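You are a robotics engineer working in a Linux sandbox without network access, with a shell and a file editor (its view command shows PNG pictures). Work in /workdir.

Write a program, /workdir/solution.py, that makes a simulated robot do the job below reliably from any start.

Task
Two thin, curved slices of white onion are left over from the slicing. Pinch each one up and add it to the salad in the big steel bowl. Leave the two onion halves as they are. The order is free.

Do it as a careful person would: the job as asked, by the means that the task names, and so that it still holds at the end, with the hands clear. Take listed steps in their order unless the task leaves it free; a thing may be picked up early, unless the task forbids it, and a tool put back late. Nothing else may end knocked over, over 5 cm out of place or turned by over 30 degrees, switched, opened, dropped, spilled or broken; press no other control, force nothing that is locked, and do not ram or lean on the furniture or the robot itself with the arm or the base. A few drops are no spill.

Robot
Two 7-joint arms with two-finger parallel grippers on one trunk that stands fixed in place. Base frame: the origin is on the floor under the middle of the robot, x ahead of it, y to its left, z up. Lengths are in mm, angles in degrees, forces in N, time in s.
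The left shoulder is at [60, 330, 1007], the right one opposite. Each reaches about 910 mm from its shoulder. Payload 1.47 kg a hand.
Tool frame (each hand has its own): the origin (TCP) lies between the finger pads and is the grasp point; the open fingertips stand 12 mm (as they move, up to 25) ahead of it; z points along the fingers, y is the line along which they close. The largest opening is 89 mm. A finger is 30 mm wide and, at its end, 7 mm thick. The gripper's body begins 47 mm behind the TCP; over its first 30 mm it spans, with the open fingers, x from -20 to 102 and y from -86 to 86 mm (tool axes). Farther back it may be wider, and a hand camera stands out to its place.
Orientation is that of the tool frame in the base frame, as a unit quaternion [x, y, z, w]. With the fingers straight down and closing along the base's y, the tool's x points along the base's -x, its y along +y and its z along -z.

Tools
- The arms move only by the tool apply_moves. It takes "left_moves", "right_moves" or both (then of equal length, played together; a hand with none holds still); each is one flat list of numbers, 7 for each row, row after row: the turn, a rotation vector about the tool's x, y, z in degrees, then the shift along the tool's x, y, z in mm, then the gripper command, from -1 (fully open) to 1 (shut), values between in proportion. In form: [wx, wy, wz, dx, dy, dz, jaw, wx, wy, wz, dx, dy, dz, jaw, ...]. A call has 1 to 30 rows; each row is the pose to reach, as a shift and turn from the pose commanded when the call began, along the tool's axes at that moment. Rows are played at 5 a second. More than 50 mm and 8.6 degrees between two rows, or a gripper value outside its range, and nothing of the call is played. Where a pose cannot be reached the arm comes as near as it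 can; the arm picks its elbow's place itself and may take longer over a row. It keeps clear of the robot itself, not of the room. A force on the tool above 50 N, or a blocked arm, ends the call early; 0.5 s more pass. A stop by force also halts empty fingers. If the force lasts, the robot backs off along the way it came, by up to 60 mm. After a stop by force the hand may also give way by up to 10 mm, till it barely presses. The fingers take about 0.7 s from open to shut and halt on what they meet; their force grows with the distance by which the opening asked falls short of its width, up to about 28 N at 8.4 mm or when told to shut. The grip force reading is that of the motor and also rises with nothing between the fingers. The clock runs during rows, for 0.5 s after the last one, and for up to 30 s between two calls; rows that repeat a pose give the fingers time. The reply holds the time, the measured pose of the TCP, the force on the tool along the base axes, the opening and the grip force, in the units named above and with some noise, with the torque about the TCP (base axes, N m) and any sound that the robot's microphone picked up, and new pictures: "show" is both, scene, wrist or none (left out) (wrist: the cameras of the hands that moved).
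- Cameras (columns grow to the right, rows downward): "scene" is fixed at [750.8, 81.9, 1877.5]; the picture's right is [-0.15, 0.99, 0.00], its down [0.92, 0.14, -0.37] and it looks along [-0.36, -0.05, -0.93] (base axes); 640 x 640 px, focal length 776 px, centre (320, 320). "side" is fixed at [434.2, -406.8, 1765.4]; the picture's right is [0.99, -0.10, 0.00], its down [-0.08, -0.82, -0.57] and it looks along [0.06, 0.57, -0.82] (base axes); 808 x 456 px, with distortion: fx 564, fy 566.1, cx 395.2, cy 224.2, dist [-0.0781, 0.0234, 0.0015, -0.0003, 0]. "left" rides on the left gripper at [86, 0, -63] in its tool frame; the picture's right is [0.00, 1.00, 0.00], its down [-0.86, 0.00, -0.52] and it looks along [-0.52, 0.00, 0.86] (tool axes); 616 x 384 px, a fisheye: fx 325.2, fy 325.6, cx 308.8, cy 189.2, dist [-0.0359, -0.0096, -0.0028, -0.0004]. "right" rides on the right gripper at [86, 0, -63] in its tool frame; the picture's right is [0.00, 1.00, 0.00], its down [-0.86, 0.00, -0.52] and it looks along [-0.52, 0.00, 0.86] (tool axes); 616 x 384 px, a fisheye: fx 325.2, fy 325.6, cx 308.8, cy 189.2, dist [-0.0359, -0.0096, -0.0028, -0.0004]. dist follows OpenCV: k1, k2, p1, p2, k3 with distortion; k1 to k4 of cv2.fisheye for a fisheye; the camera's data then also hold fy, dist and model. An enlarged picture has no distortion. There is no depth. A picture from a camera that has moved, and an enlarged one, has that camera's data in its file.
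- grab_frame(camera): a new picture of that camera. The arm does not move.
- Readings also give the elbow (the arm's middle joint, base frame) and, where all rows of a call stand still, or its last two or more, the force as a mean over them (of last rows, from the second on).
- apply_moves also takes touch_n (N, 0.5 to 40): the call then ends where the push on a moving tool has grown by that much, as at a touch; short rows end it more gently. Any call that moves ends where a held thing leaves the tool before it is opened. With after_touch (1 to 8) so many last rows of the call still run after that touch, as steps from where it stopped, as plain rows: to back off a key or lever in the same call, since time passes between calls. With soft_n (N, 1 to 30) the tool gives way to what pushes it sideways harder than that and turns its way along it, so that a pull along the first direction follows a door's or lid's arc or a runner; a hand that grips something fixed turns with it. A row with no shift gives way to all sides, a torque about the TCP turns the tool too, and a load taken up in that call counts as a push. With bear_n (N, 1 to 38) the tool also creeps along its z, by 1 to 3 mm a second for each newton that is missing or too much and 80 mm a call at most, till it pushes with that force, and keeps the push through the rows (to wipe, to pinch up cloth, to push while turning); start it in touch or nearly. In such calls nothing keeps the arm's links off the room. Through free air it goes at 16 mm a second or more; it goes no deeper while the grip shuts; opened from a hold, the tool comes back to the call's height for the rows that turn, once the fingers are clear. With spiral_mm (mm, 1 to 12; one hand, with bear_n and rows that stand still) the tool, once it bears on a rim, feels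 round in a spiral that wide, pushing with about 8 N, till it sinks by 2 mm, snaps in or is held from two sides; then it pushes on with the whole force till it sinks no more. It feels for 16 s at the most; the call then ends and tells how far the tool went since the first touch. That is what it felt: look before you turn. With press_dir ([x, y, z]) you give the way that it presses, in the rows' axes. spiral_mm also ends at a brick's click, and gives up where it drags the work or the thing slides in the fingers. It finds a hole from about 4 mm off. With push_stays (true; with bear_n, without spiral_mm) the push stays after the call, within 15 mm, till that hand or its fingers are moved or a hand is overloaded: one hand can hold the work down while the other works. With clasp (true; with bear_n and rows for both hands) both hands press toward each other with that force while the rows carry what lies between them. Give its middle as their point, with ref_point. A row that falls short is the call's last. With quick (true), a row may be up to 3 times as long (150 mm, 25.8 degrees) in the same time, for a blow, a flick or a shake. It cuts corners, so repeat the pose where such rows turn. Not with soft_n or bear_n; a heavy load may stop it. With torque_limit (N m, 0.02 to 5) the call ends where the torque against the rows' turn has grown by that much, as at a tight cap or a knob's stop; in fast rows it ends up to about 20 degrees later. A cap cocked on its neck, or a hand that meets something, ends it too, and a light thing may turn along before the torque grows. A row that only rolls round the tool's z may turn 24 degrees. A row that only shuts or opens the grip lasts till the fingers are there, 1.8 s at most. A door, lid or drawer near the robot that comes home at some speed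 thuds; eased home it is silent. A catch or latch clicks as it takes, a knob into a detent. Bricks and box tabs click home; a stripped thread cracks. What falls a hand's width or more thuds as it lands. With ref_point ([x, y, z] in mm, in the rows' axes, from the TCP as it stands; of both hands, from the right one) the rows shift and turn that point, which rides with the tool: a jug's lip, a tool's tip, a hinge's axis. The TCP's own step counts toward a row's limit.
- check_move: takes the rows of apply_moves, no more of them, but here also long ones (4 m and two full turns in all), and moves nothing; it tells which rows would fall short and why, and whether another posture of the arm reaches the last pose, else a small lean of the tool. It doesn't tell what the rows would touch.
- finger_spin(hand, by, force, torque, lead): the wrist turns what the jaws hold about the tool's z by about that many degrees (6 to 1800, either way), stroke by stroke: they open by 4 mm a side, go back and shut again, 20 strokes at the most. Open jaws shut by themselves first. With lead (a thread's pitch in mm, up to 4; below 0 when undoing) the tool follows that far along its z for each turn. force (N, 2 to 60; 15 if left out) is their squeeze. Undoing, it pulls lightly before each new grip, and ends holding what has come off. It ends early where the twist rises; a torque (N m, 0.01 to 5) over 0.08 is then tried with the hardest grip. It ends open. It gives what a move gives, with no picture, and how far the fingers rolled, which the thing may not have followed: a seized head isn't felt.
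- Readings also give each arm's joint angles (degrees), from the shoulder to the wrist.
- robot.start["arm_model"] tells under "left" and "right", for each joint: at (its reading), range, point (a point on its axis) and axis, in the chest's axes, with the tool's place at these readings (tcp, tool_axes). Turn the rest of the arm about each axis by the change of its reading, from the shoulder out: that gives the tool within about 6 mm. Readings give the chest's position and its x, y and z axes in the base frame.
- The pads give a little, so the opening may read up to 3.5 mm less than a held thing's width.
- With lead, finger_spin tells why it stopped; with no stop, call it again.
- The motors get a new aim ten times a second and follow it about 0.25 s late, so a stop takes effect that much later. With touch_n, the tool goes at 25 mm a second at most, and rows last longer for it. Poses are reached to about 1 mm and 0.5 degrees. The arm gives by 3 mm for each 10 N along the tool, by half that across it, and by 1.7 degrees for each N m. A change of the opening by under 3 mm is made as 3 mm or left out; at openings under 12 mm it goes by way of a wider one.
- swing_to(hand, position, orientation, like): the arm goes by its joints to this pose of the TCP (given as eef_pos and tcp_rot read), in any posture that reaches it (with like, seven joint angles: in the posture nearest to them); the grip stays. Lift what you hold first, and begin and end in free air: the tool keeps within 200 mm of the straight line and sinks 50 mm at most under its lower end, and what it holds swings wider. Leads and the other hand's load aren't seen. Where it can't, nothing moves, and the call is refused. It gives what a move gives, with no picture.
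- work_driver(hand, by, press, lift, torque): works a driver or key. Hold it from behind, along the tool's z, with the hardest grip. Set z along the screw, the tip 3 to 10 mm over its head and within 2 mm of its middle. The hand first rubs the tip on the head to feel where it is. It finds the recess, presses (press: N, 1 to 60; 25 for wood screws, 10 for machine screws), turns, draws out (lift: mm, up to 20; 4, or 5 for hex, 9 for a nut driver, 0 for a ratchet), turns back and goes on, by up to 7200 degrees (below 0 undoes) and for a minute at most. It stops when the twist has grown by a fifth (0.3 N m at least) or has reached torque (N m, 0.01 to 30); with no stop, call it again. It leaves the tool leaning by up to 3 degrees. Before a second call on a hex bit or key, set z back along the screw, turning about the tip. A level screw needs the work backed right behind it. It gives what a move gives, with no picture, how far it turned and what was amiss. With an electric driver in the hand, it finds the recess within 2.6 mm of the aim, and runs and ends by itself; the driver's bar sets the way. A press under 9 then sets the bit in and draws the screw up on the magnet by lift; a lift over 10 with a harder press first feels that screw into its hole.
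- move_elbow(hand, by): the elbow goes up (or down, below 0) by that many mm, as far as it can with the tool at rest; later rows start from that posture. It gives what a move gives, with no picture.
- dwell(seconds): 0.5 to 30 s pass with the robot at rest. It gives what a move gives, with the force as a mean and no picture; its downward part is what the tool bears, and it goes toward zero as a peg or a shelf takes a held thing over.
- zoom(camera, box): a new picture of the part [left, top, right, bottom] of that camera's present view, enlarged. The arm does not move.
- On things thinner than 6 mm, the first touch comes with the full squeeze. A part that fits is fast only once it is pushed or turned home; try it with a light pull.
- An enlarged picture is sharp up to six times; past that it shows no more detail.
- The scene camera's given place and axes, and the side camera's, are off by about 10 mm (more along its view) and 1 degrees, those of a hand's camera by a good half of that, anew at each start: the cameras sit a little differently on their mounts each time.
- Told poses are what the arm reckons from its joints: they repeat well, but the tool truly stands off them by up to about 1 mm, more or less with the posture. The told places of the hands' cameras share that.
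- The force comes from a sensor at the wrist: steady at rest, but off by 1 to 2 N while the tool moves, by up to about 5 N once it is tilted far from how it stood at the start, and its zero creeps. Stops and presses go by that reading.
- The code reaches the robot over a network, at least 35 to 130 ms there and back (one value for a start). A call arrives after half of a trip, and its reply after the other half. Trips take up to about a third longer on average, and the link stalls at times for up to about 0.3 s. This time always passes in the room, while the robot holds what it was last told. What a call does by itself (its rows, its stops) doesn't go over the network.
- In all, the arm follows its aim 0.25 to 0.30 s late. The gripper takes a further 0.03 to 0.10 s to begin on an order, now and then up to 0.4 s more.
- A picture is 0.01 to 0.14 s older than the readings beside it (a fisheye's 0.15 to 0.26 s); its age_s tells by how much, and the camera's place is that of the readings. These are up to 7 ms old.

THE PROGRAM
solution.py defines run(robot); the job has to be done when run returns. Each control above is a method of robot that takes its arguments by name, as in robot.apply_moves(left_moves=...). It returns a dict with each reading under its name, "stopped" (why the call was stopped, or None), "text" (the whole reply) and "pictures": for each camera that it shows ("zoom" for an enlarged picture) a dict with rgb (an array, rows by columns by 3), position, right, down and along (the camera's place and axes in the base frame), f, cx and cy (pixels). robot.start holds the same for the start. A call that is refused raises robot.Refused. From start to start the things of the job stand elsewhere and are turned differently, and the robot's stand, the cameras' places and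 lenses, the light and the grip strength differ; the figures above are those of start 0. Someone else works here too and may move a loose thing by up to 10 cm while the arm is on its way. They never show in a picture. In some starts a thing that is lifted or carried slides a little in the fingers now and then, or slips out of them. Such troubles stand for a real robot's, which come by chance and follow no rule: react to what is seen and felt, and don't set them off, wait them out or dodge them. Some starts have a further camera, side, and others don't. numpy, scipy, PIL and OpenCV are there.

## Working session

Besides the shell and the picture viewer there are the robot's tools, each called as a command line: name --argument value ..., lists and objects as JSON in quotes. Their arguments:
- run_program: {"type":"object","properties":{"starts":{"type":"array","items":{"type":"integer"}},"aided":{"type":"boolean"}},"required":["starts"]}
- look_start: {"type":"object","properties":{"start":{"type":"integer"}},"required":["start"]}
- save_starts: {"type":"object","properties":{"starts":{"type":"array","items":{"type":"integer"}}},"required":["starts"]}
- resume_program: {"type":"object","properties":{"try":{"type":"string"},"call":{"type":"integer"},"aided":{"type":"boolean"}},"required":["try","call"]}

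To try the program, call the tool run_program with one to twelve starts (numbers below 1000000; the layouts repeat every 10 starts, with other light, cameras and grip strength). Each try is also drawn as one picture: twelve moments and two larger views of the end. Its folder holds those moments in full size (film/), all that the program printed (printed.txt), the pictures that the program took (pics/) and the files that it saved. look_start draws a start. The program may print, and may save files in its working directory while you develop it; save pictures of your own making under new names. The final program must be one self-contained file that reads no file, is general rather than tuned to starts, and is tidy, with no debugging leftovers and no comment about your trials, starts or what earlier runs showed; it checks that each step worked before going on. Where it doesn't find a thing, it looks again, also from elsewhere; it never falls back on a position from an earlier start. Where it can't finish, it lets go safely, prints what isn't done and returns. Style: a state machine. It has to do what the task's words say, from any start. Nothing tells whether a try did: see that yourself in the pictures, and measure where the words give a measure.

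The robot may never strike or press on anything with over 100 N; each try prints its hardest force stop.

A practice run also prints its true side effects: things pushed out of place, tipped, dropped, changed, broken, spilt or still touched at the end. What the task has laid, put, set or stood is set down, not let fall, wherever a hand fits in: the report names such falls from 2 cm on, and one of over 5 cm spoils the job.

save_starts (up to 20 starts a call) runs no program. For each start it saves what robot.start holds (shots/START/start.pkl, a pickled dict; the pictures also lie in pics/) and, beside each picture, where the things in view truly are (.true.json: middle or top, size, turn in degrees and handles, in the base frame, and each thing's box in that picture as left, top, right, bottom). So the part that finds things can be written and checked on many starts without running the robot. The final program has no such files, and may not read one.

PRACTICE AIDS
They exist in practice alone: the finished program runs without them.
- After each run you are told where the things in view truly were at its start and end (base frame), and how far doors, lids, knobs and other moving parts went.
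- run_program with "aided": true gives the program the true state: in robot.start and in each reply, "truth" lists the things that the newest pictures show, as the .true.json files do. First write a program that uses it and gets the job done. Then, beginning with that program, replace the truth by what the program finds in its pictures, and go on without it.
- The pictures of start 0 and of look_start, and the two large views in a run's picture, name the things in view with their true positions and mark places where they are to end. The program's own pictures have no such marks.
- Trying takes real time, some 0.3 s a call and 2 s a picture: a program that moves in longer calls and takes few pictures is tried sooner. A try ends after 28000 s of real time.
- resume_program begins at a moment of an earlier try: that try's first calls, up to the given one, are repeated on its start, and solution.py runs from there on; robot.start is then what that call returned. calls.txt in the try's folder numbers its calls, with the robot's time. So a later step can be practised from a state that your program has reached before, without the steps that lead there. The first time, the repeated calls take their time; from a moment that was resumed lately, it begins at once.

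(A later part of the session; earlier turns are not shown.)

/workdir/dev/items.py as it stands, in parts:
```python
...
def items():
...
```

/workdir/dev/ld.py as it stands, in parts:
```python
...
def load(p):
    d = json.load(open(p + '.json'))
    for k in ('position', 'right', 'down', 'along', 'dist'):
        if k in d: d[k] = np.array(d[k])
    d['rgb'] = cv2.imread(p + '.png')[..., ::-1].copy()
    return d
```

```bash
cd /workdir; cat dev/vis.py; cat dev/dbg.py; cat dev/st.sh; cat dev/cl.py
```

```text
from collections import namedtuple
from enum import Enum, auto
from functools import cached_property
from itertools import product

import cv2
import numpy as np
from scipy.ndimage import binary_fill_holes, maximum_filter
from scipy.spatial.transform import Rotation

# Lengths are in mm, angles in degrees, forces in N.
SLICE_COUNT = 2
SLICE_HEIGHT, SLICE_AREA = 4.0, 400.0
ARC_RADIUS, ARC_HALF_ANGLE = 42.0, 47.0     # a slice's middle line
BOWL_RADIUS, BOWL_HEIGHT = 139.0, 98.0
SALAD_RADIUS, SALAD_HEIGHT = 85.0, 42.0
FULL_OPENING = 89.0
WORK_AREA = (600.0, 0.0), 420.0             # middle and half side of the square searched

Slice = namedtuple('Slice', 'middle heading')   # heading: the way that it bulges


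# ---------------------------------------------------------------- geometry

def unit(angle):
    a = np.radians(angle)
    return np.stack([np.cos(a), np.sin(a)], -1)


def bearing(vector):
    return np.degrees(np.arctan2(vector[1], vector[0]))


def wrapped(angle):
    return (angle + 180) % 360 - 180


def distance(a, b):
    return np.linalg.norm(np.subtract(a, b), axis=-1)


def at_height(xy, z):
    xy = np.asarray(xy, float)
    return np.concatenate([xy, np.full(xy.shape[:-1] + (1,), float(z))], -1)


def lattice(*axes):
    return np.stack(np.meshgrid(*axes, indexing='ij'), -1)


def square(middle, half, cell):
    span = np.arange(-half, half + cell, cell)
    return lattice(span, span) + middle


def disc(diameter):
    return cv2.getStructuringElement(cv2.MORPH_ELLIPSE, (int(diameter) | 1,) * 2)


def climb(score, start, reach, rounds):
    """Maximise score, which rates many trial rows at once, on ever finer grids."""
    best, reach = np.array(start, float), np.array(reach, float)
    steps = lattice(*[np.linspace(-1, 1, 9)] * len(best)).reshape(-1, len(best))
    for _ in range(rounds):
        trials = best + steps * reach
        best, reach = trials[np.argmax(score(trials))], reach / 3
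    return best


def tip_length(opening):
    """How far the fingertips stand ahead of the TCP."""
    return float(np.interp(opening, [12, 30, 40, 60, 89], [24.6, 24.1, 23.5, 20.3, 11.7]))


# ---------------------------------------------------------------- seeing

class View:
    """A picture that is read at points of the base frame."""

    def __init__(self, picture, offset=(0, 0, 0)):
        self.picture = picture
        self.rgb = np.asarray(picture['rgb'], np.float32)
        self.axes = np.array([picture['right'], picture['down'], picture['along']])
        self.origin = picture['position'] + np.dot(offset, self.axes)

    def pixels(self, points):
        p = self.picture
        x, y, z = np.moveaxis((points - self.origin) @ self.axes.T, -1, 0)
        r = np.maximum(np.hypot(x, y), 1e-9)
        angle = np.arctan2(r, z)
        if p.get('model') == 'fisheye':
            radius = angle * np.polyval([*p['dist'][::-1], 1], angle ** 2)
        else:
            k1, k2 = p.get('dist', (0, 0))[:2]
            radius = np.tan(angle) * np.polyval([k2, k1, 1], np.tan(angle) ** 2)
        scale = np.where(angle < 1, radius / r, np.nan)
        return p['cx'] + p['f'] * x * scale, p['cy'] + p.get('fy', p['f']) * y * scale

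    def sample(self, image, points):
        """The image's values at a 2-D array of points; NaN outside of the picture."""
        u, v = (np.nan_to_num(c, nan=-9).astype(np.float32) for c in self.pixels(points))
        return cv2.remap(image, u, v, cv2.INTER_LINEAR, borderValue=(np.nan,) * 3)

    @cached_property
    def smooth(self):
        return cv2.GaussianBlur(self.rgb, None, .7)

    @cached_property
    def brightness(self):
        """Log of green, in which onion outshines mat and counter; NaN at the black fingers."""
        peak = self.smooth.max(-1)
        black = (peak < .42 * np.percentile(peak, 75)).astype(np.uint8)
        black = cv2.dilate(cv2.morphologyEx(black, cv2.MORPH_OPEN, disc(5)), disc(5))
        return np.where(black, np.nan, np.log(self.smooth[..., 1] + 60)).astype(np.float32)

    @cached_property
    def red(self):
        r, g, b = np.moveaxis(self.smooth, -1, 0)
        return (r > 1.65 * np.maximum(g, b)) & (r > 70)

    @cached_property
    def green(self):
        r, g, b = np.moveaxis(self.smooth, -1, 0)
        return (g > 1.03 * r) & (g > 1.5 * b + 8)


def finger_outline(opening):
    """Points on the fingers' edges that the hand camera sees, and the outward directions there."""
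    half, tip = opening / 2, tip_length(opening)
    edge = [((15, half + 7, tip - d), (0, 1, 0)) for d in np.linspace(2, 18, 8)]
    edge += [((15, half + d, tip), (0, 0, 1)) for d in np.linspace(2.5, 6, 8)]
    edge += [((d, half, tip - 1), (0, -.7, .7)) for d in np.linspace(-13, 13, 8)]
    edge += [((-15, half, tip - d), (-.7, -.7, 0)) for d in np.linspace(3, 18, 8)]
    edge = np.concatenate([edge, np.multiply(edge, (1, -1, 1))])
    return edge[:, 0], edge[:, 1]


def camera_offset(pictures, position, rotation, opening):
    """The shift of the hand camera, in its own axes, that puts the fingers where its pictures show them."""
    view = View(pictures[-1])
    light = np.log(np.max([View(p).rgb[..., 0] for p in pictures], 0) + 30)
    points, normals = finger_outline(opening)
    points, normals = position + rotation.apply(points), rotation.apply(normals)

    def contrast(offsets, image, gap):
        moved = points - (offsets @ view.axes)[:, None]
        step = view.sample(image, moved + gap * normals) - view.sample(image, moved - gap * normals)
        return np.nan_to_num(step).mean(1)

    coarse, fine = (cv2.GaussianBlur(light, None, blur) for blur in (3, 1))
    offset = climb(lambda o: contrast(o, coarse, 2), (0, 0, 0), (10, 10, 10), 2)
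    return climb(lambda o: contrast(o, fine, .7), offset, (2, 2, 2), 3)


def half_width(along):
    """Half of a slice's width; along runs from -1 at one tip to 1 at the other."""
    return np.maximum(4.15 - 2.7 * along ** 2, 1.2)


def arc_points(arcs, along, outward, z):
    """Points on or beside slices, each given as its arc's centre and its heading."""
    arcs = np.atleast_2d(arcs)[:, None]
    ray = unit(arcs[..., 2] + along * ARC_HALF_ANGLE)
    return at_height(arcs[..., :2] + ray * (ARC_RADIUS + outward)[:, None], z)


def slice_kernel(heading, cell):
    xy = square((0, 0), 42, cell)
    x, y = xy @ unit(heading) + ARC_RADIUS, xy @ unit(heading + 90)
    along = bearing((x, y)) / ARC_HALF_ANGLE
    off = np.maximum(abs(np.hypot(x, y) - ARC_RADIUS) - half_width(along), (abs(along) - 1) * 34)
    inside, around = off < 0, (off > 1.5) & (off < 6)
    return (inside / inside.sum() - around / around.sum()).astype(np.float32)


def crescents(view, middle, half, z, least, cell=1.5):
    """Thin bright crescents in a square of the plane z, as (match, arc), the best first."""
    xy = square(middle, half, cell)
    top = view.sample(view.brightness, at_height(xy, z))
    near = disc(15 / cell)
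    ground = cv2.morphologyEx(np.nan_to_num(top, nan=9), cv2.MORPH_OPEN, near)
    ridge = np.nan_to_num(top - ground).clip(0)
    ridge /= np.maximum(cv2.dilate(ridge, near), .08)
    headings = np.arange(0, 360, 12)
    match = np.array([cv2.filter2D(ridge, -1, slice_kernel(h, cell), borderType=cv2.BORDER_CONSTANT)
                      for h in headings])
    best, heading = match.max(0), headings[match.argmax(0)]
    peaks = (best == maximum_filter(best, int(18 / cell))) & (best > least)
    arcs = np.c_[xy[peaks] - ARC_RADIUS * unit(heading[peaks]), heading[peaks]]
    return sorted(zip(best[peaks], arcs), key=lambda found: -found[0])


def fit_arc(view, arc, z):
    """Move a slice's outline to where the picture steps from bright to dark."""
    along, side = np.tile(np.linspace(-.9, .9, 19), 2), np.repeat([-1, 1], 19)
    ends = np.outer([-1, 1], np.linspace(.8, .98, 4)).ravel()
    inner = np.r_[along, ends], np.r_[side * (half_width(along) - 1), 0 * ends]
    outer = np.r_[along, ends + .25 * np.sign(ends)], np.r_[side * (half_width(along) + 1.3), 0 * ends]

    def contrast(arcs):
        step = (view.sample(view.brightness, arc_points(arcs, *inner, z))
                - view.sample(view.brightness, arc_points(arcs, *outer, z)))
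        return np.nan_to_num(step / np.sqrt(abs(step) + .03)).mean(1)

    return climb(contrast, arc, (6, 6, 16), 3)


def find_slices(view, middle, half, table, least):
    """The slices lying in a square of the table, the clearest first."""
    z = table + SLICE_HEIGHT
    arcs = [fit_arc(view, arc, z) for _, arc in crescents(view, middle, half, z, least)[:6]]
    return [Slice(arc[:2] + ARC_RADIUS * unit(arc[2]), arc[2]) for arc in arcs]


def find_salad(view, table, cell=3.0):
    """The middle of the round patch of red and green food, or None."""
    xy = square(*WORK_AREA, cell)
    plane = at_height(xy, table + SALAD_HEIGHT)
    red, green = (view.sample(mask.astype(np.float32), plane) > .5 for mask in (view.red, view.green))
    food = cv2.morphologyEx((red | green).astype(np.uint8), cv2.MORPH_CLOSE, disc(15 / cell))
    food = cv2.morphologyEx(binary_fill_holes(food).astype(np.uint8), cv2.MORPH_OPEN, disc(21 / cell))
    count, labels = cv2.connectedComponents(food)
    for patch in (labels == k for k in range(1, count)):
        share = patch.sum() * cell ** 2 / (np.pi * SALAD_RADIUS ** 2)
        if .55 < share < 1.4 and green[patch].mean() > .05 and red[patch].mean() > .2:
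            return np.array(cv2.minEnclosingCircle(xy[patch].astype(np.float32))[0])
    return None


def find_bowl(view, table):
    """The middle of the bowl's rim around the salad, or None."""
    salad = find_salad(view, table)
    if salad is None:
        return None
    rays = unit(np.arange(0, 360, 3))

    def edge(middles):
        inner, outer = (view.sample(view.brightness, at_height(middles[:, None] + rays * r, table + BOWL_HEIGHT))
                        for r in (BOWL_RADIUS - 2.5, BOWL_RADIUS + 2.5))
        return np.nan_to_num(inner - outer).clip(-.05, .25).mean(1)

    trials = square(salad, 30, 2).reshape(-1, 2)
    return trials[np.argmax(edge(trials))]


def table_height(views):
    """The height at which two views agree best on the red mat, or None."""
    xy = square(*WORK_AREA, 2)
    mats = []
    for view in views:
        labels = cv2.connectedComponents(cv2.morphologyEx(view.red.astype(np.uint8), cv2.MORPH_OPEN, disc(5)))[1]
        mat = labels == np.argmax(np.bincount(labels.ravel(), view.red.ravel() * (labels.ravel() > 0)))
        mats.append(cv2.GaussianBlur(mat.astype(np.float32), None, 1) + 0 * view.brightness)

    def overlap(heights):
        pairs = ([view.sample(mat, at_height(xy, z)) for view, mat in zip(views, mats)] for z, in heights)
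        return [np.nansum(np.minimum(a, b)) / (np.nansum(np.maximum(a, b)) + 1) for a, b in pairs]

    height = climb(overlap, [views[0].origin[2] - 330], [160], 5)
    return height[0] if overlap([height])[0] > .8 else None


def salad_heights(views, xy, table):
    """The height of the salad at a grid of points, from two views."""
    heights = np.arange(table + 12, table + 85, 1.5, dtype=np.float32)
    images = [np.log(view.smooth + 30) for view in views]
    images = [image - cv2.GaussianBlur(image, None, 12) for image in images]
    misfits = []
    for z in heights:
        a, b = (view.sample(image, at_height(xy, z)) for view, image in zip(views, images))
        misfits.append(cv2.GaussianBlur(np.nan_to_num(abs(a - b).sum(-1), nan=1), None, 2.5))
    return cv2.medianBlur(heights[np.argmin(misfits, 0)], 5)


def count_in_salad(view, bowl, table):
    """How many slices lie in the bowl, by the area of its long, thin, white patches."""
    xy = square(bowl, SALAD_RADIUS + 25, 1)
    white = view.sample(view.smooth, at_height(xy, table + SALAD_HEIGHT)).min(-1)
    ground = cv2.morphologyEx(np.nan_to_num(white, nan=255), cv2.MORPH_OPEN, disc(21))
    level = np.nanpercentile(white[distance(xy, bowl) < SALAD_RADIUS - 15], 75)
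    count, labels = cv2.connectedComponents((white - np.maximum(ground, level) > 70 + .3 * level).astype(np.uint8))
    patches = [xy[labels == k].astype(np.float32) for k in range(1, count)]
    return sum(int(len(patch) / SLICE_AREA + .6) for patch in patches if cv2.minEnclosingCircle(patch)[1] > 18)


_LOG = []
def _wrap():
    np.set_printoptions(precision=1, suppress=True)
    play, photo, close_to, aim = Hand.play, Hand.photograph, Job.close_to, Job.aim
    def p2(self, rows, **o):
        try: return play(self, rows, **o)
        finally:
            r = self.reading
            _LOG.append(f"  t{self.reply['time_s']} {self.side[0]} n{len(rows)} {r('eef_pos')} F{r('force')} ask{self.asked:.0f} w{r('width')} g{r('grip_force')} j7 {r('joint angles')[6]} {(self.reply['stopped'] or '')[:30]} {self.reply.get('sound') or ''}")
            _G.append(r('grip_force'))
    def ph(self):
        p = photo(self); _V.append(dict(pic=p, off=self.camera_offset.copy(), p=self.position, q=self.rotation.as_quat(), w=self.reading('width'), side=self.side, state=_S[0], table=_S[1].table, bowl=_S[1].bowl, t=self.reply['time_s']))
        return p
    def c2(self, opening):
        f = close_to(self, opening)
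        if f > .2: _N.append(f'{opening}:{f:.1f}')
        return f
    def a2(self):
        d = aim(self)
        if d is None: _N.append('none')
        else:
            e = (d.position - self.hand.position)[:2]; _N.append(f'({e @ unit(d.yaw):.1f} {e @ unit(d.yaw + 90):.1f} {wrapped(d.yaw - self.hand.pose.yaw):.0f})')
        return d
    Hand.play, Hand.photograph, Job.close_to, Job.aim = p2, ph, c2, a2
    for st in State:
        name = st.name.lower()
        def mk(f, name):
            def g(self):
                _S[:] = [name, self]; _LOG.append(name.upper()); del _G[:], _N[:]
                out = None
                try:
                    out = f(self)
                    return out
                finally:
                    msg = ' '.join(_N)
                    if name == 'survey' and out: msg = f'table {self.table} bowl {self.bowl} seen {[(o.middle, int(o.heading)) for o in self.waiting]}'.replace('array', '')
                    if name == 'approach' and self.grasp:
                        d = self.grasp.down; msg = f'{self.hand.side} {self.onion.middle} h{self.onion.heading:.0f} tw{self.hand.twist(d):.0f} pitch {np.dot(d.tilt, unit(d.yaw)):.0f} roll {np.dot(d.tilt, unit(d.yaw + 90)):.1f} w{self.grasp.opening:.0f} cl{bowl_clearance(d, self.bowl, self.table):.0f}'
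                    if name == 'descend': msg += f' table {self.table:.1f}'; _Z[:] = [self.pinch_height]
                    if name == 'pinch': msg += f' h{self.hand.position[2] - _Z[0] + PINCH_GAP:.1f} max {max(_G)}'
                    if name in ('lift', 'carry'): msg = f'g{np.mean(_G[-4:] or 0):.1f}'
                    if name == 'lay': msg = f'bowl {self.bowl} at {self.hand.position[:2]} tips {self.hand.tip_height - 25:.0f} g{_G[-3:-2]} touch {"stopped" in "".join(_LOG[-4:])}'
                    if name == 'check': msg = f'{self.in_bowl}'
                    _T.append(f'{name} {msg} -> {out and out.name[:4]}')
            return g
        setattr(Job, name, mk(getattr(Job, name), name))
_V, _S, _G, _N, _T, _Z = [], [None, None], [], [], [], [0]
_wrap()
def run(robot):
    import pickle
    try: Job(robot).run()
    finally:
        open('log.txt', 'w').write('\n'.join(_LOG)); open('states.txt', 'w').write('\n'.join(_T) + '\n'); pickle.dump(_V, open('views.pkl', 'wb'))
#!/bin/bash
# st.sh RUN [regex]: compact per-state summary
for d in /workdir/runs/$1*; do echo "== $(basename $d)"; grep -E "${2:-.}" $d/states.txt | sed 's/ -> \(DESC\|ALIG\|PINC\|LIFT\|CARR\|LAY\|CHEC\|APPR\)$//' | grep -v '^search $' | tr '\n' '|' | sed 's/|approach/\n approach/g'; echo; done
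import re,glob,sys,collections,numpy as np
rows=[]
for f in sorted(sum([glob.glob(f'/workdir/runs/{a}*/log.txt') for a in sys.argv[1:]],[])):
    L=[m.groups() for m in (re.match(r'\s+t([\d.]+) \w n(\d+) .* ask(\d+) w([\d.]+) g([\d.]+)',l) for l in open(f)) if m]
    L=[(float(t),int(n),int(a),float(w),float(g)) for t,n,a,w,g in L]
    for i in range(1,len(L)-3):
        if L[i][2]<16 and L[i-1][2]>=16:
            nxt=[x for x in L[i+1:i+5] if x[2]==L[i][2]]
            rows.append((f.split('/')[3][-2:],L[i][2],round(L[i][0]-L[i-1][0],1),L[i][3],L[i][4],[x[3] for x in nxt],[x[4] for x in nxt]))
E=collections.defaultdict(list)
for r in rows:
    if max([r[4]]+r[6])<=.3 and r[2]<1.35: E[r[1]].append(r[3])
for a in sorted(E): print('empty',a,len(E[a]),sorted(collections.Counter(np.round(E[a],1).tolist()).items()))
print('contact, short call:',' '.join(f'{r[1]}/{r[3]}/{np.mean([r[4]]+r[6]):.1f}' for r in sorted(rows,key=lambda r:(r[1],r[3])) if max([r[4]]+r[6])>.3 and r[2]<1.35 and r[0] not in('38','39')))
for r in rows:
    if r[2]>=1.35 or max([r[4]]+r[6])>5: print(r)
```

```bash
cd /workdir; ls runs | tail -20; dev/st.sh 021 'pinch|approach|lift|carry' | cut -c1-700 | head -60
```

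```text
016_start6
017_start0
017_start1
017_start2
017_start3
017_start5
018_start0
019_start0
020_start0
021_start30
021_start31
021_start32
021_start33
021_start34
021_start35
021_start36
021_start37
021_start38
021_start39
022_start4
== 021_start30
approach right [ 691.9 -134.9] h299 tw191 pitch 0 roll 0.0 w30 cl150|pinch 12:0.3 11:1.3 11:1.8 h1.4 max 2.5|lift g1.5|carry g1.8
 approach right [674.5 -37.2] h210 tw94 pitch 0 roll 0.0 w30 cl64|pinch 10:3.0 10:2.7 h0.6 max 4.2|lift g3.0|carry g3.2|
== 021_start31
approach right [679.9 -12.3] h152 tw215 pitch 0 roll 0.0 w30 cl71|pinch 11:0.5 h1.1 max 1.3 -> None
 approach right [680.  -13.5] h157 tw220 pitch 0 roll 0.0 w30 cl71|pinch 10:1.0 10:0.4 9:2.7 h1.0 max 27.0 -> None
 approach right [679.3 -91.8] h150 tw219 pitch 0 roll 0.0 w30 cl127|pinch 11:0.9 h1.1 max 22.2 -> None
 approach right [680.  -91.9] h153 tw222 pitch 0 roll 0.0 w30 cl128|pinch 10:3.1 10:1.4 h1.1 max 3.5|lift g1.0|carry g1.3
 approach right [679.5 -12.7] h160 tw223 pitch 0 roll 0.0 w30 cl76|pinch 8:2.7 8:3.3 h1.1 max 3.8|lift g3.5|carry g3.3|
== 021_start32
approach right [ 647.4 -101.5] h281 tw170 pitch 0 roll 0.0 w30 cl97|pinch 11:0.8 11:0.3 h1.2 max 9.9 -> None
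 approach right [ 645.7 -100.5] h279 tw167 pitch 0 roll 0.0 w30 cl94|pinch 10:1.4 10:2.9 h0.6 max 3.4|lift g3.0|carry g2.9
 approach right [ 636.6 -215.8] h175 tw254 pitch 0 roll 0.0 w30 cl152|pinch 12:0.8 12:0.4 h0.8 max 7.7 -> None
 approach right [ 636.1 -215.8] h175 tw254 pitch 0 roll 0.0 w30 cl151|pinch 11:1.2 11:0.5 10:3.8 10:3.0 h1.1 max 4.2|lift g3.1|carry g3.3|
== 021_start33
approach right [653.6 -78.2] h148 tw215 pitch 0 roll 0.0 w30 cl42|pinch 11:0.5 h0.6 max 8.0 -> None
 approach right [ 623.6 -223.2] h348 tw248 pitch 0 roll 0.0 w30 cl119|pinch 12:1.0 12:0.8 h1.2 max 1.7|lift g0.6|carry g0.5
 approach right [652.  -79.8] h149 tw217 pitch 0 roll 0.0 w30 cl48|pinch 10:1.7 10:0.9 h1.0 max 1.9|lift g0.7|carry g0.7|
== 021_start34
approach right [ 613.2 -197.7] h131 tw207 pitch 0 roll 0.0 w30 cl114|pinch 12:0.6 h0.9 max 2.2 -> None
 approach right [ 611.5 -198.4] h134 tw211 pitch 0 roll 0.0 w30 cl113|pinch 10:0.8 10:0.8 h1.1 max 1.2|lift g0.6|carry g0.7
 approach right [634.2 -75. ] h-5 tw241 pitch 0 roll 0.0 w30 cl35|pinch 11:0.8 11:0.6 h1.0 max 1.4|lift g0.5|carry g0.6|
== 021_start35
approach right [688.3 -41.2] h348 tw234 pitch 0 roll 0.0 w30 cl46|pinch 11:0.6 10:0.5 h0.9 max 1.7 -> None
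 approach right [ 681.9 -140.4] h149 tw222 pitch 0 roll 0.0 w30 cl114|pinch 12:0.4 11:1.4 11:2.2 h1.0 max 2.6|lift g2.1|carry g2.3
 approach right [688.5 -43. ] h343 tw228 pitch 0 roll 0.0 w30 cl46|pinch 8:3.6 8:14.9 h1.2 max 16.0|lift g14.3|carry g7.2 -> None|
== 021_start36
approach right [ 727.1 -225.4] h52 tw313 pitch 0 roll 0.0 w30 cl108|pinch 11:0.8 11:0.5 h0.9 max 1.0 -> None
 approach right [ 728.  -226.9] h46 tw307 pitch 0 roll 0.0 w30 cl109|pinch 10:1.6 10:0.7 h0.8 max 2.1|lift g0.6|carry g0.9
 approach right [742.6 -64.6] h136 tw205 pitch -10 roll 0.0 w30 cl22|pinch 8:2.7 8:3.2 h1.0 max 3.9|lift g3.5|carry g3.5|
== 021_start37
approach right [697.2 -42. ] h288 tw174 pitch -2 roll -0.0 w30 cl75|pinch 11:0.9 11:0.7 h1.4 max 1.3|lift g0.6|carry g0.3
 approach right [ 664.9 -174.5] h302 tw198 pitch 0 roll 0.0 w30 cl130|pinch 12:0.4 11:1.5 11:0.9 h0.8 max 1.8|lift g1.0|carry g0.6|
== 021_start38
approach right [709.2 -34.9] h313 tw199 pitch -4 roll -0.0 w30 cl24|pinch 11:1.0 11:0.2 h0.3 max 1.3 -> None
 approach right [709.4 -33.2] h313 tw199 pitch -4 roll -0.0 w30 cl24|pinch  h0.5 max 1.0 -> None
 approach right [709.1 -31.7] h316 tw201 pitch -4 roll -0.0 w30 cl24|pinch  h0.5 max 0.9 -> None
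 approach right [708.4 -31.3] h315 tw200 pitch -4 roll -0.0 w30 cl23|pinch  h0.3 max 1.0 -> None
 approach right [707.2 -30.8] h312 tw197 pitch -4 roll -0.0 w30 cl22|pinch 10:1.1 h0.4 max 1.3 -> None
 approach right [706.2 -30.9] h310 tw195 pitch -4 roll -0.0 w30 cl23|pinch  h2.2 max 0.4 -> None
 approach right [705.3 -29.9] h308 tw193 pitch -4 roll 0.0 w30 cl23|pinch  h0.3 max 0.6 -> None
 approach right [705.1 -29.8] h304 tw189 pitch -4 roll -0.0 w30 cl24|pinch  h0.2 max 0.5 -> None
 approach right [704.6 -29.5] h302 tw187 pitch -4 roll -0.0 w30 cl21|pinch  h0.1 max 0.3 -> None
 approach right [704.7 -28.5] h300 tw185 pitch -4 roll -0.0 w30 cl20|pinch  h0.1 max 0.6 -> None
 approach right [704.2 -29.8] h296 tw181 pitch -4 roll -0.0 w30 cl17|pinch  h0.4 max 0.5 -> None
 approach right [702.8 -27.4] h296 tw180 pitch -4 roll 0.0 w30 cl14|pinch  h2.1 max 0.2 -> None
 approach right [702.  -26.7] h301 tw185 pitch -4 roll -0.0 w30 cl17|pinch  h0.4 max 0.7 -> None
 approach right [701.5 -25.9] h298 tw183 pitch -4 roll 0.0 w30 cl14|pinch  h2.1 max 0.9 -> None
 approach right [701.4 -25.1] h302 tw187 pitch -4 roll -0.0 w30 cl17|pinch  h0.3 max 0.5 -> None
 approach right [700.7 -25.2] h300 tw185 pitch -4 roll -0.0 w30 cl15|pinch  h0.3 max 0.6 -> None
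 approach right [700.4 -24. ] h302 tw186 pitch -4 roll -0.0 w30 cl15|pinch  h0.5 max 0.8 -> None
 approach right [700.4 -22.9] h304 tw189 pitch -4 roll -0.0 w30 cl17|pinch  h0.2 max 0.6 -> None
 approach right [700.5 -21.1] h306 tw190 pitch -4 roll -0.0 w30 cl17|pinch  h0.6 max 0.8 -> None
 approach right [699.  -20.7] h313 tw189 pitch -2 roll 0.0 w34 cl14|pinch 11:0.4 h0.3 max 0.8 -> None|
== 021_start39
approach right [ 676.5 -158. ] h300 tw195 pitch 0 roll 0.0 w30 cl125|pinch 11:1.0 11:0.3 10:3.0 10:1.9 h1.3 max 3.3|lift g1.7 -> None
 approach right [ 671.7 -165.5] h292 tw187 pitch 0 roll 0.0 w30 cl126|pinch 12:0.2 11:1.2 11:0.9 h1.3 max 1.6|lift g0.6|carry g0.5
 approach right [708.1 -50.8] h149 tw216 pitch -4 roll 0.0 w30 cl68|pinch  h0.4 max 0.5 -> None
 approach right [708.7 -53.4] h152 tw220 pitch -4 roll -0.0 w30 cl69|pinch 11:0.3 h0.3 max 0.7 -> None
 approach right [710.2 -54.4] h155 tw222 pitch -4 roll -0.0 w30 cl70|pinch  h0.1 max 0.5 -> None
```

```bash
cd /workdir; awk '/^PINCH/{c++} c==1' runs/021_start38/log.txt | head -75 | cut -c1-130
```

```text
PINCH
  t27.4 r n1 [708.5, -33.3, 909.5] F[0.1, 0.0, 0.1] ask30 w29.9 g0.1 j7 -31.8  
  t28.5 r n2 [708.3, -33.2, 908.5] F[0.2, 0.1, -0.2] ask30 w29.9 g0.1 j7 -31.9  
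  t29.5 r n1 [708.3, -33.2, 908.5] F[0.1, 0.0, 0.0] ask15 w14.7 g0.0 j7 -31.9  
  t30.4 r n1 [708.3, -33.2, 908.5] F[-0.1, 0.0, 0.0] ask15 w14.7 g0.0 j7 -31.9  
  t31.3 r n1 [708.3, -33.2, 908.5] F[0.1, 0.1, 0.0] ask15 w14.7 g0.0 j7 -31.9  
  t32.2 r n1 [708.3, -33.2, 908.5] F[0.1, 0.2, -0.1] ask15 w14.7 g0.0 j7 -31.9  
  t33.2 r n1 [708.3, -33.2, 908.5] F[0.0, 0.0, -0.2] ask15 w14.7 g0.1 j7 -31.9  
  t34.0 r n1 [708.3, -33.2, 908.5] F[0.0, 0.1, 0.0] ask18 w18.0 g0.2 j7 -31.9  
  t35.5 r n1 [708.3, -33.2, 908.5] F[0.3, 0.1, 0.2] ask14 w14.1 g0.0 j7 -31.9  
  t36.4 r n1 [708.3, -33.2, 908.5] F[0.2, 0.1, 0.0] ask14 w14.1 g0.1 j7 -31.9  
  t37.2 r n1 [708.3, -33.2, 908.5] F[0.2, 0.1, 0.2] ask14 w14.1 g0.1 j7 -31.9  
  t38.1 r n1 [708.3, -33.2, 908.5] F[-0.3, 0.2, 0.0] ask14 w14.1 g0.1 j7 -31.9  
  t39.0 r n1 [708.3, -33.2, 908.5] F[0.4, 0.0, 0.0] ask14 w14.1 g0.0 j7 -31.9  
  t40.1 r n1 [708.3, -33.2, 908.5] F[0.2, -0.1, 0.3] ask18 w18.0 g0.0 j7 -31.9  
  t41.2 r n1 [708.3, -33.2, 908.5] F[0.1, 0.0, 0.1] ask13 w12.8 g0.0 j7 -31.9  
  t42.0 r n1 [708.3, -33.2, 908.5] F[-0.1, 0.1, -0.1] ask13 w12.8 g0.1 j7 -31.9  
  t42.9 r n1 [708.3, -33.2, 908.5] F[0.1, 0.0, 0.1] ask13 w12.8 g0.0 j7 -31.9  
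  t43.8 r n1 [708.3, -33.2, 908.5] F[0.2, 0.0, 0.1] ask13 w12.8 g0.1 j7 -31.9  
  t44.7 r n1 [708.3, -33.2, 908.5] F[0.0, 0.1, 0.1] ask13 w12.8 g0.2 j7 -31.9  
  t45.8 r n1 [708.3, -33.2, 908.5] F[0.1, 0.1, 0.1] ask18 w18.0 g0.1 j7 -31.9  
  t46.9 r n1 [708.8, -33.2, 909.1] F[0.0, 0.0, 1.1] ask12 w12.1 g0.1 j7 -31.9  
  t47.8 r n1 [708.8, -33.2, 909.0] F[0.0, 0.3, 1.3] ask12 w12.1 g0.0 j7 -31.9  
  t48.6 r n1 [708.8, -33.3, 908.9] F[0.1, -0.1, 1.5] ask12 w12.1 g0.0 j7 -31.9  
  t49.5 r n1 [708.7, -33.3, 908.9] F[0.2, -0.1, 1.5] ask12 w12.1 g0.2 j7 -31.9  
  t50.4 r n1 [708.7, -33.3, 908.9] F[0.3, 0.0, 1.4] ask12 w12.1 g0.1 j7 -31.9  
  t51.5 r n1 [708.7, -33.3, 908.8] F[0.4, 0.2, 0.3] ask18 w18.0 g0.1 j7 -31.9  
  t52.6 r n2 [708.4, -33.1, 907.8] F[0.3, 0.1, 0.2] ask18 w18.0 g0.1 j7 -31.9  
  t53.7 r n1 [708.4, -33.1, 907.8] F[0.2, 0.0, 0.0] ask12 w12.1 g0.0 j7 -31.9  
  t54.6 r n1 [708.4, -33.1, 907.8] F[0.2, 0.0, -0.2] ask12 w12.1 g0.1 j7 -31.9  
  t55.4 r n1 [708.4, -33.1, 907.8] F[0.1, 0.1, 0.2] ask12 w12.1 g0.1 j7 -31.9  
  t56.3 r n1 [708.4, -33.1, 907.8] F[0.2, 0.0, 0.1] ask12 w12.1 g0.0 j7 -31.9  
  t57.2 r n1 [708.4, -33.1, 907.8] F[0.0, 0.0, 0.0] ask12 w12.1 g0.1 j7 -31.9  
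  t58.3 r n1 [708.4, -33.1, 907.8] F[0.3, -0.2, 0.3] ask18 w18.0 g0.1 j7 -31.9  
  t59.4 r n1 [708.4, -33.1, 907.9] F[0.3, -0.1, 0.4] ask11 w11.2 g1.2 j7 -31.9  
  t60.3 r n1 [708.4, -33.1, 907.9] F[0.3, -0.1, 0.0] ask11 w11.2 g1.3 j7 -31.9  
  t61.2 r n1 [708.4, -33.1, 907.8] F[0.2, 0.0, 0.3] ask11 w11.2 g1.2 j7 -31.9  
  t62.0 r n1 [708.4, -33.1, 907.8] F[0.3, -0.1, 0.2] ask11 w11.2 g0.7 j7 -31.9  
  t62.9 r n1 [708.4, -33.1, 907.8] F[0.1, -0.3, 0.3] ask11 w11.2 g0.7 j7 -31.9  
  t64.0 r n1 [708.4, -33.1, 907.8] F[0.3, 0.1, 0.5] ask18 w18.0 g0.0 j7 -31.9  
  t65.1 r n1 [708.4, -33.1, 907.8] F[0.2, 0.0, 0.3] ask11 w11.2 g0.2 j7 -31.9  
  t66.0 r n1 [708.4, -33.1, 907.8] F[0.2, -0.1, 0.1] ask11 w11.2 g0.4 j7 -31.9  
  t66.9 r n1 [708.4, -33.1, 907.8] F[0.3, -0.2, 0.4] ask11 w11.2 g0.3 j7 -31.9  
  t67.8 r n1 [708.4, -33.1, 907.8] F[0.2, -0.1, 0.1] ask11 w11.2 g0.1 j7 -31.9  
  t68.7 r n1 [708.4, -33.1, 907.8] F[0.2, -0.1, 0.2] ask11 w11.2 g0.2 j7 -31.9  
  t69.8 r n1 [708.4, -33.1, 907.8] F[0.2, -0.1, 0.2] ask18 w18.0 g0.1 j7 -31.9  
  t71.6 r n1 [708.9, -33.0, 909.3] F[0.8, -0.5, 2.7] ask10 w9.9 g0.0 j7 -31.6  
  t72.5 r n1 [708.9, -33.0, 909.3] F[0.9, -0.2, 2.3] ask10 w9.9 g0.1 j7 -31.6  
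  t73.4 r n1 [708.8, -33.0, 909.3] F[0.5, -0.4, 3.1] ask10 w9.9 g0.0 j7 -31.6  
  t74.3 r n1 [708.8, -33.0, 909.3] F[0.9, -0.5, 2.8] ask10 w9.9 g0.1 j7 -31.6  
  t75.1 r n1 [708.8, -33.0, 909.3] F[0.9, -0.3, 3.1] ask10 w9.9 g0.0 j7 -31.6  
  t76.2 r n1 [708.8, -32.9, 908.7] F[0.6, -0.5, 2.0] ask18 w17.6 g0.0 j7 -31.6  
  t77.3 r n2 [708.5, -32.7, 907.7] F[0.2, 0.2, 0.6] ask18 w18.0 g0.1 j7 -31.7  
  t78.4 r n1 [708.9, -33.0, 909.6] F[0.1, -0.4, 2.9] ask10 w9.7 g0.1 j7 -31.6  
  t79.3 r n1 [708.9, -33.0, 909.6] F[-0.2, -0.4, 3.4] ask10 w9.7 g0.0 j7 -31.6  
  t80.2 r n1 [708.9, -33.0, 909.6] F[-0.2, -0.3, 3.4] ask10 w9.7 g0.0 j7 -31.6  
  t81.0 r n1 [708.9, -33.0, 909.6] F[0.1, -0.4, 3.1] ask10 w9.7 g0.0 j7 -31.6  
  t81.9 r n1 [708.9, -33.0, 909.6] F[-0.3, -0.1, 3.3] ask10 w9.7 g0.0 j7 -31.6  
  t83.0 r n1 [708.5, -32.9, 907.5] F[-0.5, -0.1, 1.1] ask18 w17.6 g0.1 j7 -31.7  
  t84.1 r n1 [708.9, -33.2, 909.4] F[0.2, -0.2, 3.2] ask10 w9.2 g0.0 j7 -31.7  
  t85.0 r n1 [708.9, -33.2, 909.3] F[0.2, -0.3, 3.1] ask10 w9.2 g0.1 j7 -31.7  
  t85.9 r n1 [708.9, -33.1, 909.1] F[-0.1, -0.3, 3.1] ask10 w9.2 g0.5 j7 -31.7  
  t86.8 r n1 [708.9, -33.1, 909.2] F[-0.2, -0.7, 2.9] ask10 w9.2 g0.0 j7 -31.7  
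  t87.7 r n1 [708.9, -33.1, 909.2] F[0.0, -0.5, 3.0] ask10 w9.2 g0.0 j7 -31.7  
  t88.7 r n1 [708.4, -32.8, 907.8] F[-0.8, -0.1, 1.6] ask18 w18.5 g0.1 j7 -31.8  
  t89.8 r n2 [708.4, -32.8, 907.8] F[0.3, 0.5, 2.2] ask18 w18.5 g0.0 j7 -31.9  
  t90.9 r n2 [708.4, -32.9, 907.8] F[0.5, 0.5, 2.7] ask18 w18.5 g0.0 j7 -31.9  
  t92.0 r n2 [708.4, -32.9, 907.7] F[0.3, 0.5, 3.5] ask18 w18.5 g0.1 j7 -31.9  
  t93.1 r n2 [708.4, -32.9, 907.7] F[0.2, 0.5, 3.6] ask18 w18.5 g0.1 j7 -31.9  
  t94.2 r n2 [708.4, -32.9, 907.7] F[0.1, 0.2, 4.9] ask18 w18.5 g0.1 j7 -31.9  
  t95.2 r n2 [708.4, -32.9, 907.7] F[0.0, 0.6, 4.9] ask18 w18.5 g0.1 j7 -31.9  
  t96.3 r n2 [708.6, -32.8, 907.7] F[-2.4, -0.8, 6.3] ask18 w18.5 g0.0 j7 -31.7  
  t97.6 r n2 [708.6, -32.8, 907.7] F[-0.5, 0.4, 7.5] ask18 w18.5 g0.1 j7 -31.9  
  t98.7 r n2 [708.6, -32.8, 907.7] F[-0.4, 0.5, 7.4] ask18 w18.5 g0.0 j7 -31.9  
  t99.8 r n2 [708.6, -32.8, 907.7] F[-0.4, 0.1, 7.4] ask18 w18.5 g0.0 j7 -31.9  
```

```bash
cd /workdir; python3 -c "
import pickle,numpy as np
np.set_printoptions(precision=2,suppress=True)
s=pickle.load(open('shots/0/start.pkl','rb'))
m=s['arm_model']['right']
for k,v in m.items(): print(k,np.array(v))
print(s['chest position'])
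"; ls shots; cat dev/base.py | head -80
```

```text
at [  44.34  -18.08   -3.05   78.41   -1.13  119.66 -139.18]
range [[-175.  175.]
 [-116.  118.]
 [-175.  175.]
 [  -3.  181.]
 [-175.  175.]
 [ -95.  178.]
 [-175.  175.]]
point [[  60.  -330.     0. ]
 [  60.  -330.     0. ]
 [  -5.  -393.5  278.5]
 [  32.6 -360.7  294.8]
 [ 229.6 -192.   531.5]
 [ 229.6 -192.   531.5]
 [ 287.1 -142.3  434.5]]
axis [[ 0.    0.    1.  ]
 [-0.7   0.72  0.  ]
 [-0.22 -0.22  0.95]
 [-0.66  0.75  0.02]
 [ 0.66  0.57  0.49]
 [-0.65  0.76 -0.  ]
 [ 0.   -0.   -1.  ]]
slides [False False False False False False False]
tcp [ 287.1 -142.4  284.7]
tool_axes [[-1. -0. -0.]
 [-0.  1. -0.]
 [ 0. -0. -1.]]
[0.1, -0.1, 1007.0]
0
1
10
11
12
13
14
15
16
17
18
19
2
3
4
5
6
7
8
9
import numpy as np, cv2, pickle
from scipy.spatial.transform import Rotation as Rot

def down(yaw, lean=0.0, toward=0.0):
    R = Rot.from_euler('z', yaw, degrees=True) * Rot.from_quat([0, 1, 0, 0])
    t = np.radians(toward)
    return Rot.from_rotvec(np.radians(lean) * np.array([np.sin(t), -np.cos(t), 0])) * R

class Arm:
    def __init__(s, robot, side):
        s.robot, s.side, s.r, s.jaw = robot, side, robot.start, -1.0
    @property
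    def p(s): return np.array(s.r[s.side + '_eef_pos'])
    @property
    def R(s): return Rot.from_quat(s.r[s.side + '_tcp_rot'])
    def rows(s, way, step=40, turn=8, hold=0):
        p0, R0 = s.p, s.R
        out = []; p, R = p0, R0
        for q, Q in way:
            q = np.array(q, float)
            rv = (R.inv() * Q).as_rotvec()
            n = max(1, int(np.ceil(max(np.linalg.norm(q - p) / step, np.degrees(np.linalg.norm(rv)) / turn))))
            for i in range(1, n + 1):
                Ri = R * Rot.from_rotvec(rv * i / n)
                out.append([*(R0.inv() * Ri).as_rotvec(degrees=True), *R0.inv().apply(p + (q - p) * i / n - p0), s.jaw])
            p, R = q, Q
        out += [out[-1]] * hold
        return out
    def go(s, q, Q=None, step=40, hold=0, **kw):
        Q = s.R if Q is None else Q
        rows = s.rows([(q, Q)], step, hold=hold)
        s.r = s.robot.apply_moves(**{s.side + '_moves': [float(v) for r in rows for v in r]}, **kw)
        return s.r
    def grip(s, w, n=1, **kw):
        s.jaw = float(np.clip(1 - 2 * w / 89, -1, 1))
        s.r = s.robot.apply_moves(**{s.side + '_moves': [0, 0, 0, 0, 0, 0, s.jaw] * n}, **kw)
        return s.r
    def say(s, tag):
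        r = s.r; k = s.side
        print(tag, r['time_s'], r[k + '_eef_pos'], 'F', r[k + '_force'], 'w', r[k + '_width'], 'g', r[k + '_grip_force'], 'q', r[k + '_joint angles'], 'stop', r['stopped'])
```

```bash
cd /workdir; cat dev/e12.py; grep -l check_move dev/*.py; ls runs/021_start38; python3 - <<'E'
import json,glob
for s in range(10):
    f=glob.glob(f'shots/{s}/pics/*scene.true.json')[0]
    d=json.load(open(f))
    d=d if isinstance(d,list) else d.get('things',d)
    print(s,[(t['name'][:14],t.get('middle') or t.get('top')) for t in d if 'slice' in t['name'] or 'bowl' in t['name']][:4])
E
```

```text
def run(robot):
    import pickle
    J = Job(robot); J.survey(); H = J.hand
    play = Hand.play; Z = []; L = []; P = []
    def p2(self, rows, **o):
        try: t = play(self, rows, **o)
        except Slipped: Z.append('slip'); return False
        return t
    Hand.play = p2
    def zoom(tag):
        P.append((tag, robot.zoom(camera=H.side, box=[249, 185, 369, 335])['pictures']['zoom']['rgb']))
    for k, onion in enumerate(list(J.waiting)):
        J.onion = onion
        if J.approach() is State.DESCEND and J.descend() is State.PINCH:
            H = J.hand; z0 = J.pinch_height - PINCH_GAP
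            J.pinch_height = z0 + (.7, 1.5)[k % 2]
            if J.pinch() is not State.LIFT: J.withdraw(); continue
            out = [f'h{H.position[2] - z0:.1f} F{H.reading("force")[2]} ask{H.asked} g{H.grip_force():.1f} |']
            zoom(f'{k} closed')
            H.rise(45); zoom(f'{k} lifted'); del Z[:]
            for i in range(10):
                g = H.grip_force(); out.append(f'{g:.1f}/{H.reading("width")}')
                if g < .15: break
                H.play([(0, 0, 0, 0, y, z) for y, z in [(25, -10), (50, -25), (25, -40), (0, -25), (-25, -10), (-50, 0), (-25, 0), (0, 0), (0, 0)]])
                if i == 1: zoom(f'{k} moved')
            zoom(f'{k} end')
            L.append(' '.join(out + Z))
            H.rise(-35); H.set_opening(30)
        J.withdraw()
    open('log.txt', 'w').write('\n'.join(L)); pickle.dump(P, open('zooms.pkl', 'wb'))
dev/e1.py
calls.txt
film
film.png
log.txt
pics
printed.txt
solution.py
states.txt
views.pkl
0 [('slice of onion', None), ('big steel sala', None), ('slice of onion', None), ('slice of tomat', None)]
1 [('slice of onion', None), ('big steel sala', None), ('slice of onion', None), ('slice of tomat', None)]
2 [('slice of onion', None), ('big steel sala', None), ('slice of onion', None), ('slice of tomat', None)]
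3 [('slice of onion', None), ('big steel sala', None), ('slice of onion', None), ('slice of tomat', None)]
4 [('slice of onion', None), ('big steel sala', None), ('slice of onion', None), ('slice of tomat', None)]
5 [('slice of onion', None), ('big steel sala', None), ('slice of onion', None), ('slice of tomat', None)]
6 [('slice of onion', None), ('big steel sala', None), ('slice of onion', None), ('slice of tomat', None)]
7 [('slice of onion', None), ('big steel sala', None), ('slice of onion', None), ('slice of tomat', None)]
8 [('slice of onion', None), ('big steel sala', None), ('slice of onion', None), ('slice of tomat', None)]
9 [('slice of onion', None), ('big steel sala', None), ('slice of onion', None), ('slice of tomat', None)]
```

```bash
cd /workdir; cat > dev/cl2.py <<'E'
import re,glob,sys,numpy as np
for f in sorted(sum([glob.glob(f'/workdir/runs/{a}*/log.txt') for a in sys.argv[1:]],[])):
    if f.split('/')[3] in('021_start38',): continue
    txt=open(f).read().split('PINCH\n')[1:]
    for blk in txt[:6]:
        blk=re.split(r'\n[A-Z]+\n',blk)[0]
        L=[m.groups() for m in (re.match(r'\s+t([\d.]+) \w n(\d+) .* ask([\d.]+) w([\d.]+) g([\d.]+)',l) for l in blk.split('\n')) if m]
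        L=[(float(t),int(n),float(a),float(w),float(g)) for t,n,a,w,g in L]
        out=[]
        for i in range(1,len(L)):
            if L[i][2]<16 and L[i-1][2]>=16:
                nx=[L[i]]
                for x in L[i+1:i+5]:
                    if x[2]!=L[i][2]: break
                    nx.append(x)
                d=L[i][0]-L[i-1][0]
                out.append((L[i][2],f"{L[i-1][3]}>{L[i][2]:g}:{nx[0][3]}{'~'+str(nx[-1][3]) if nx[-1][3]!=nx[0][3] else ''}/{np.mean([x[4] for x in nx]):.1f}{'L' if d>1.35 else ''}"))
        print(f.split('/')[3][-2:],' '.join(o for a,o in out if a<=12))
E
python3 dev/cl2.py 021
```

```text
30 17.9>12:12.0/0.3 17.9>11:12.0/1.3 17.7>11:12.0~11.7/1.9
30 18.5>12:12.5/0.0 18.5>11:11.7/0.2 17.7>10:10.9/3.2 17.7>10:10.9/2.8
31 17.9>12:12.0/0.1 17.9>11:11.3/0.7 17.9>10:10.3/0.1L
31 17.9>12:12.0/0.0 17.9>11:10.8/0.1 17.9>10:10.3~9.9/1.0 17.9>10:10.3/0.5 18.4>9:9.9/2.9 17.7>9:8.7~9.7/13.6
31 17.7>12:11.5/0.0 17.7>11:11.3/1.0 17.9>11:11.3/0.2 17.9>10:9.2~9.9/11.1L
31 17.7>12:12.4/0.1 17.7>11:11.5/0.1 17.7>10:10.3/3.1 17.9>10:10.3/1.4
31 17.9>12:12.0/0.0 17.9>11:10.8/0.1 17.9>10:9.9/0.1 17.9>9:9.7/0.1 17.7>8:8.7/2.9 17.7>8:8.7/3.3
32 18.1>12:11.8/0.1 18.1>11:11.1/0.9 18.1>11:11.1/0.3 18.5>10:10.4/5.4
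32 18.1>12:11.8/0.1 18.1>11:10.7/0.1 18.1>10:10.4/1.4 17.8>10:10.4/2.9
32 18.1>12:12.6/0.8 18.1>12:12.6/0.4 18.5>11:11.5~11.1/4.5
32 18.1>12:11.8/0.1 18.1>11:11.5/1.2 18.5>11:11.5/0.4 17.8>10:11.1/3.8 17.8>10:11.1/3.2
33 17.9>12:12.1/0.1 17.9>11:11.3/0.5 17.9>10:9.8/8.0L
33 17.6>12:12.1/1.0 17.9>12:12.5~12.1/0.7
33 17.6>12:11.7/0.1 17.6>11:10.9/0.1 17.6>10:10.5/1.7 17.9>10:10.5/1.0
34 18.1>12:11.9/0.5 18.1>11:17.6~18.1/1.1L
34 18.1>12:11.9/0.1 18.1>11:10.8/0.0 18.1>10:10.5/0.9 18.4>10:10.5/0.7
34 18.1>12:11.9/0.0 18.1>11:11.1/0.8 18.1>11:11.6/0.6
35 18.0>12:12.1/0.0 18.0>11:11.2/0.6 18.0>10:10.8~9.9/0.7 18.0>9:7.9~9.2/0.1L
35 18.0>12:12.1/0.5 18.0>11:12.1~11.7/1.5 17.6>11:11.7/2.3
35 18.0>12:12.1/0.1 17.6>11:10.8/0.0 17.6>10:9.7/0.1 17.6>9:9.7/0.0 17.6>8:8.4/3.7 18.5>8:8.4~7.9/15.1
36 18.1>12:12.0/0.0 18.1>11:11.2/0.7 18.3>11:11.2/0.6 18.3>10:9.9/0.1L
36 17.6>12:11.6/0.1 17.6>11:10.8/0.1 17.6>10:10.4/1.7 18.3>10:10.8~10.4/0.6
36 18.1>12:12.0/0.1 18.1>11:10.8/0.1 18.1>10:9.9/0.0 18.1>9:9.7/0.0 17.6>8:8.8/2.7 17.6>8:8.8/3.4
37 17.5>12:11.5/0.1 17.5>11:11.2/0.9 18.0>11:11.2/0.7
37 18.0>12:12.0/0.4 18.0>11:11.5/1.5 17.5>11:12.0/0.8
39 18.0>12:12.0/0.1 18.0>11:11.5/1.0 17.5>11:11.5/0.3 17.5>10:11.2/3.1 18.0>10:11.2/1.9
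39 17.5>12:11.5/0.2 17.5>11:11.5/1.2 18.5>11:11.5/0.8
39 18.0>12:12.0/0.1L 18.0>12:12.0/0.1 18.0>11:11.2/0.0 18.0>10:10.0/0.1 18.0>10:10.0/0.3
39 18.0>12:12.0/0.0 18.0>11:11.2~10.8/0.3 18.0>10:10.0/0.0 18.0>10:10.0/0.0 18.0>10:9.5~10.0/0.4
39 17.5>12:11.5/0.1 17.5>11:10.5/0.1 17.5>11:10.8~10.5/0.3 17.5>11:10.5/0.0 17.5>11:10.8~10.5/0.1
39 17.5>12:11.5/0.1 17.5>12:11.5/0.0 17.5>11:10.8~10.5/0.3 17.5>11:10.5/0.1L
```

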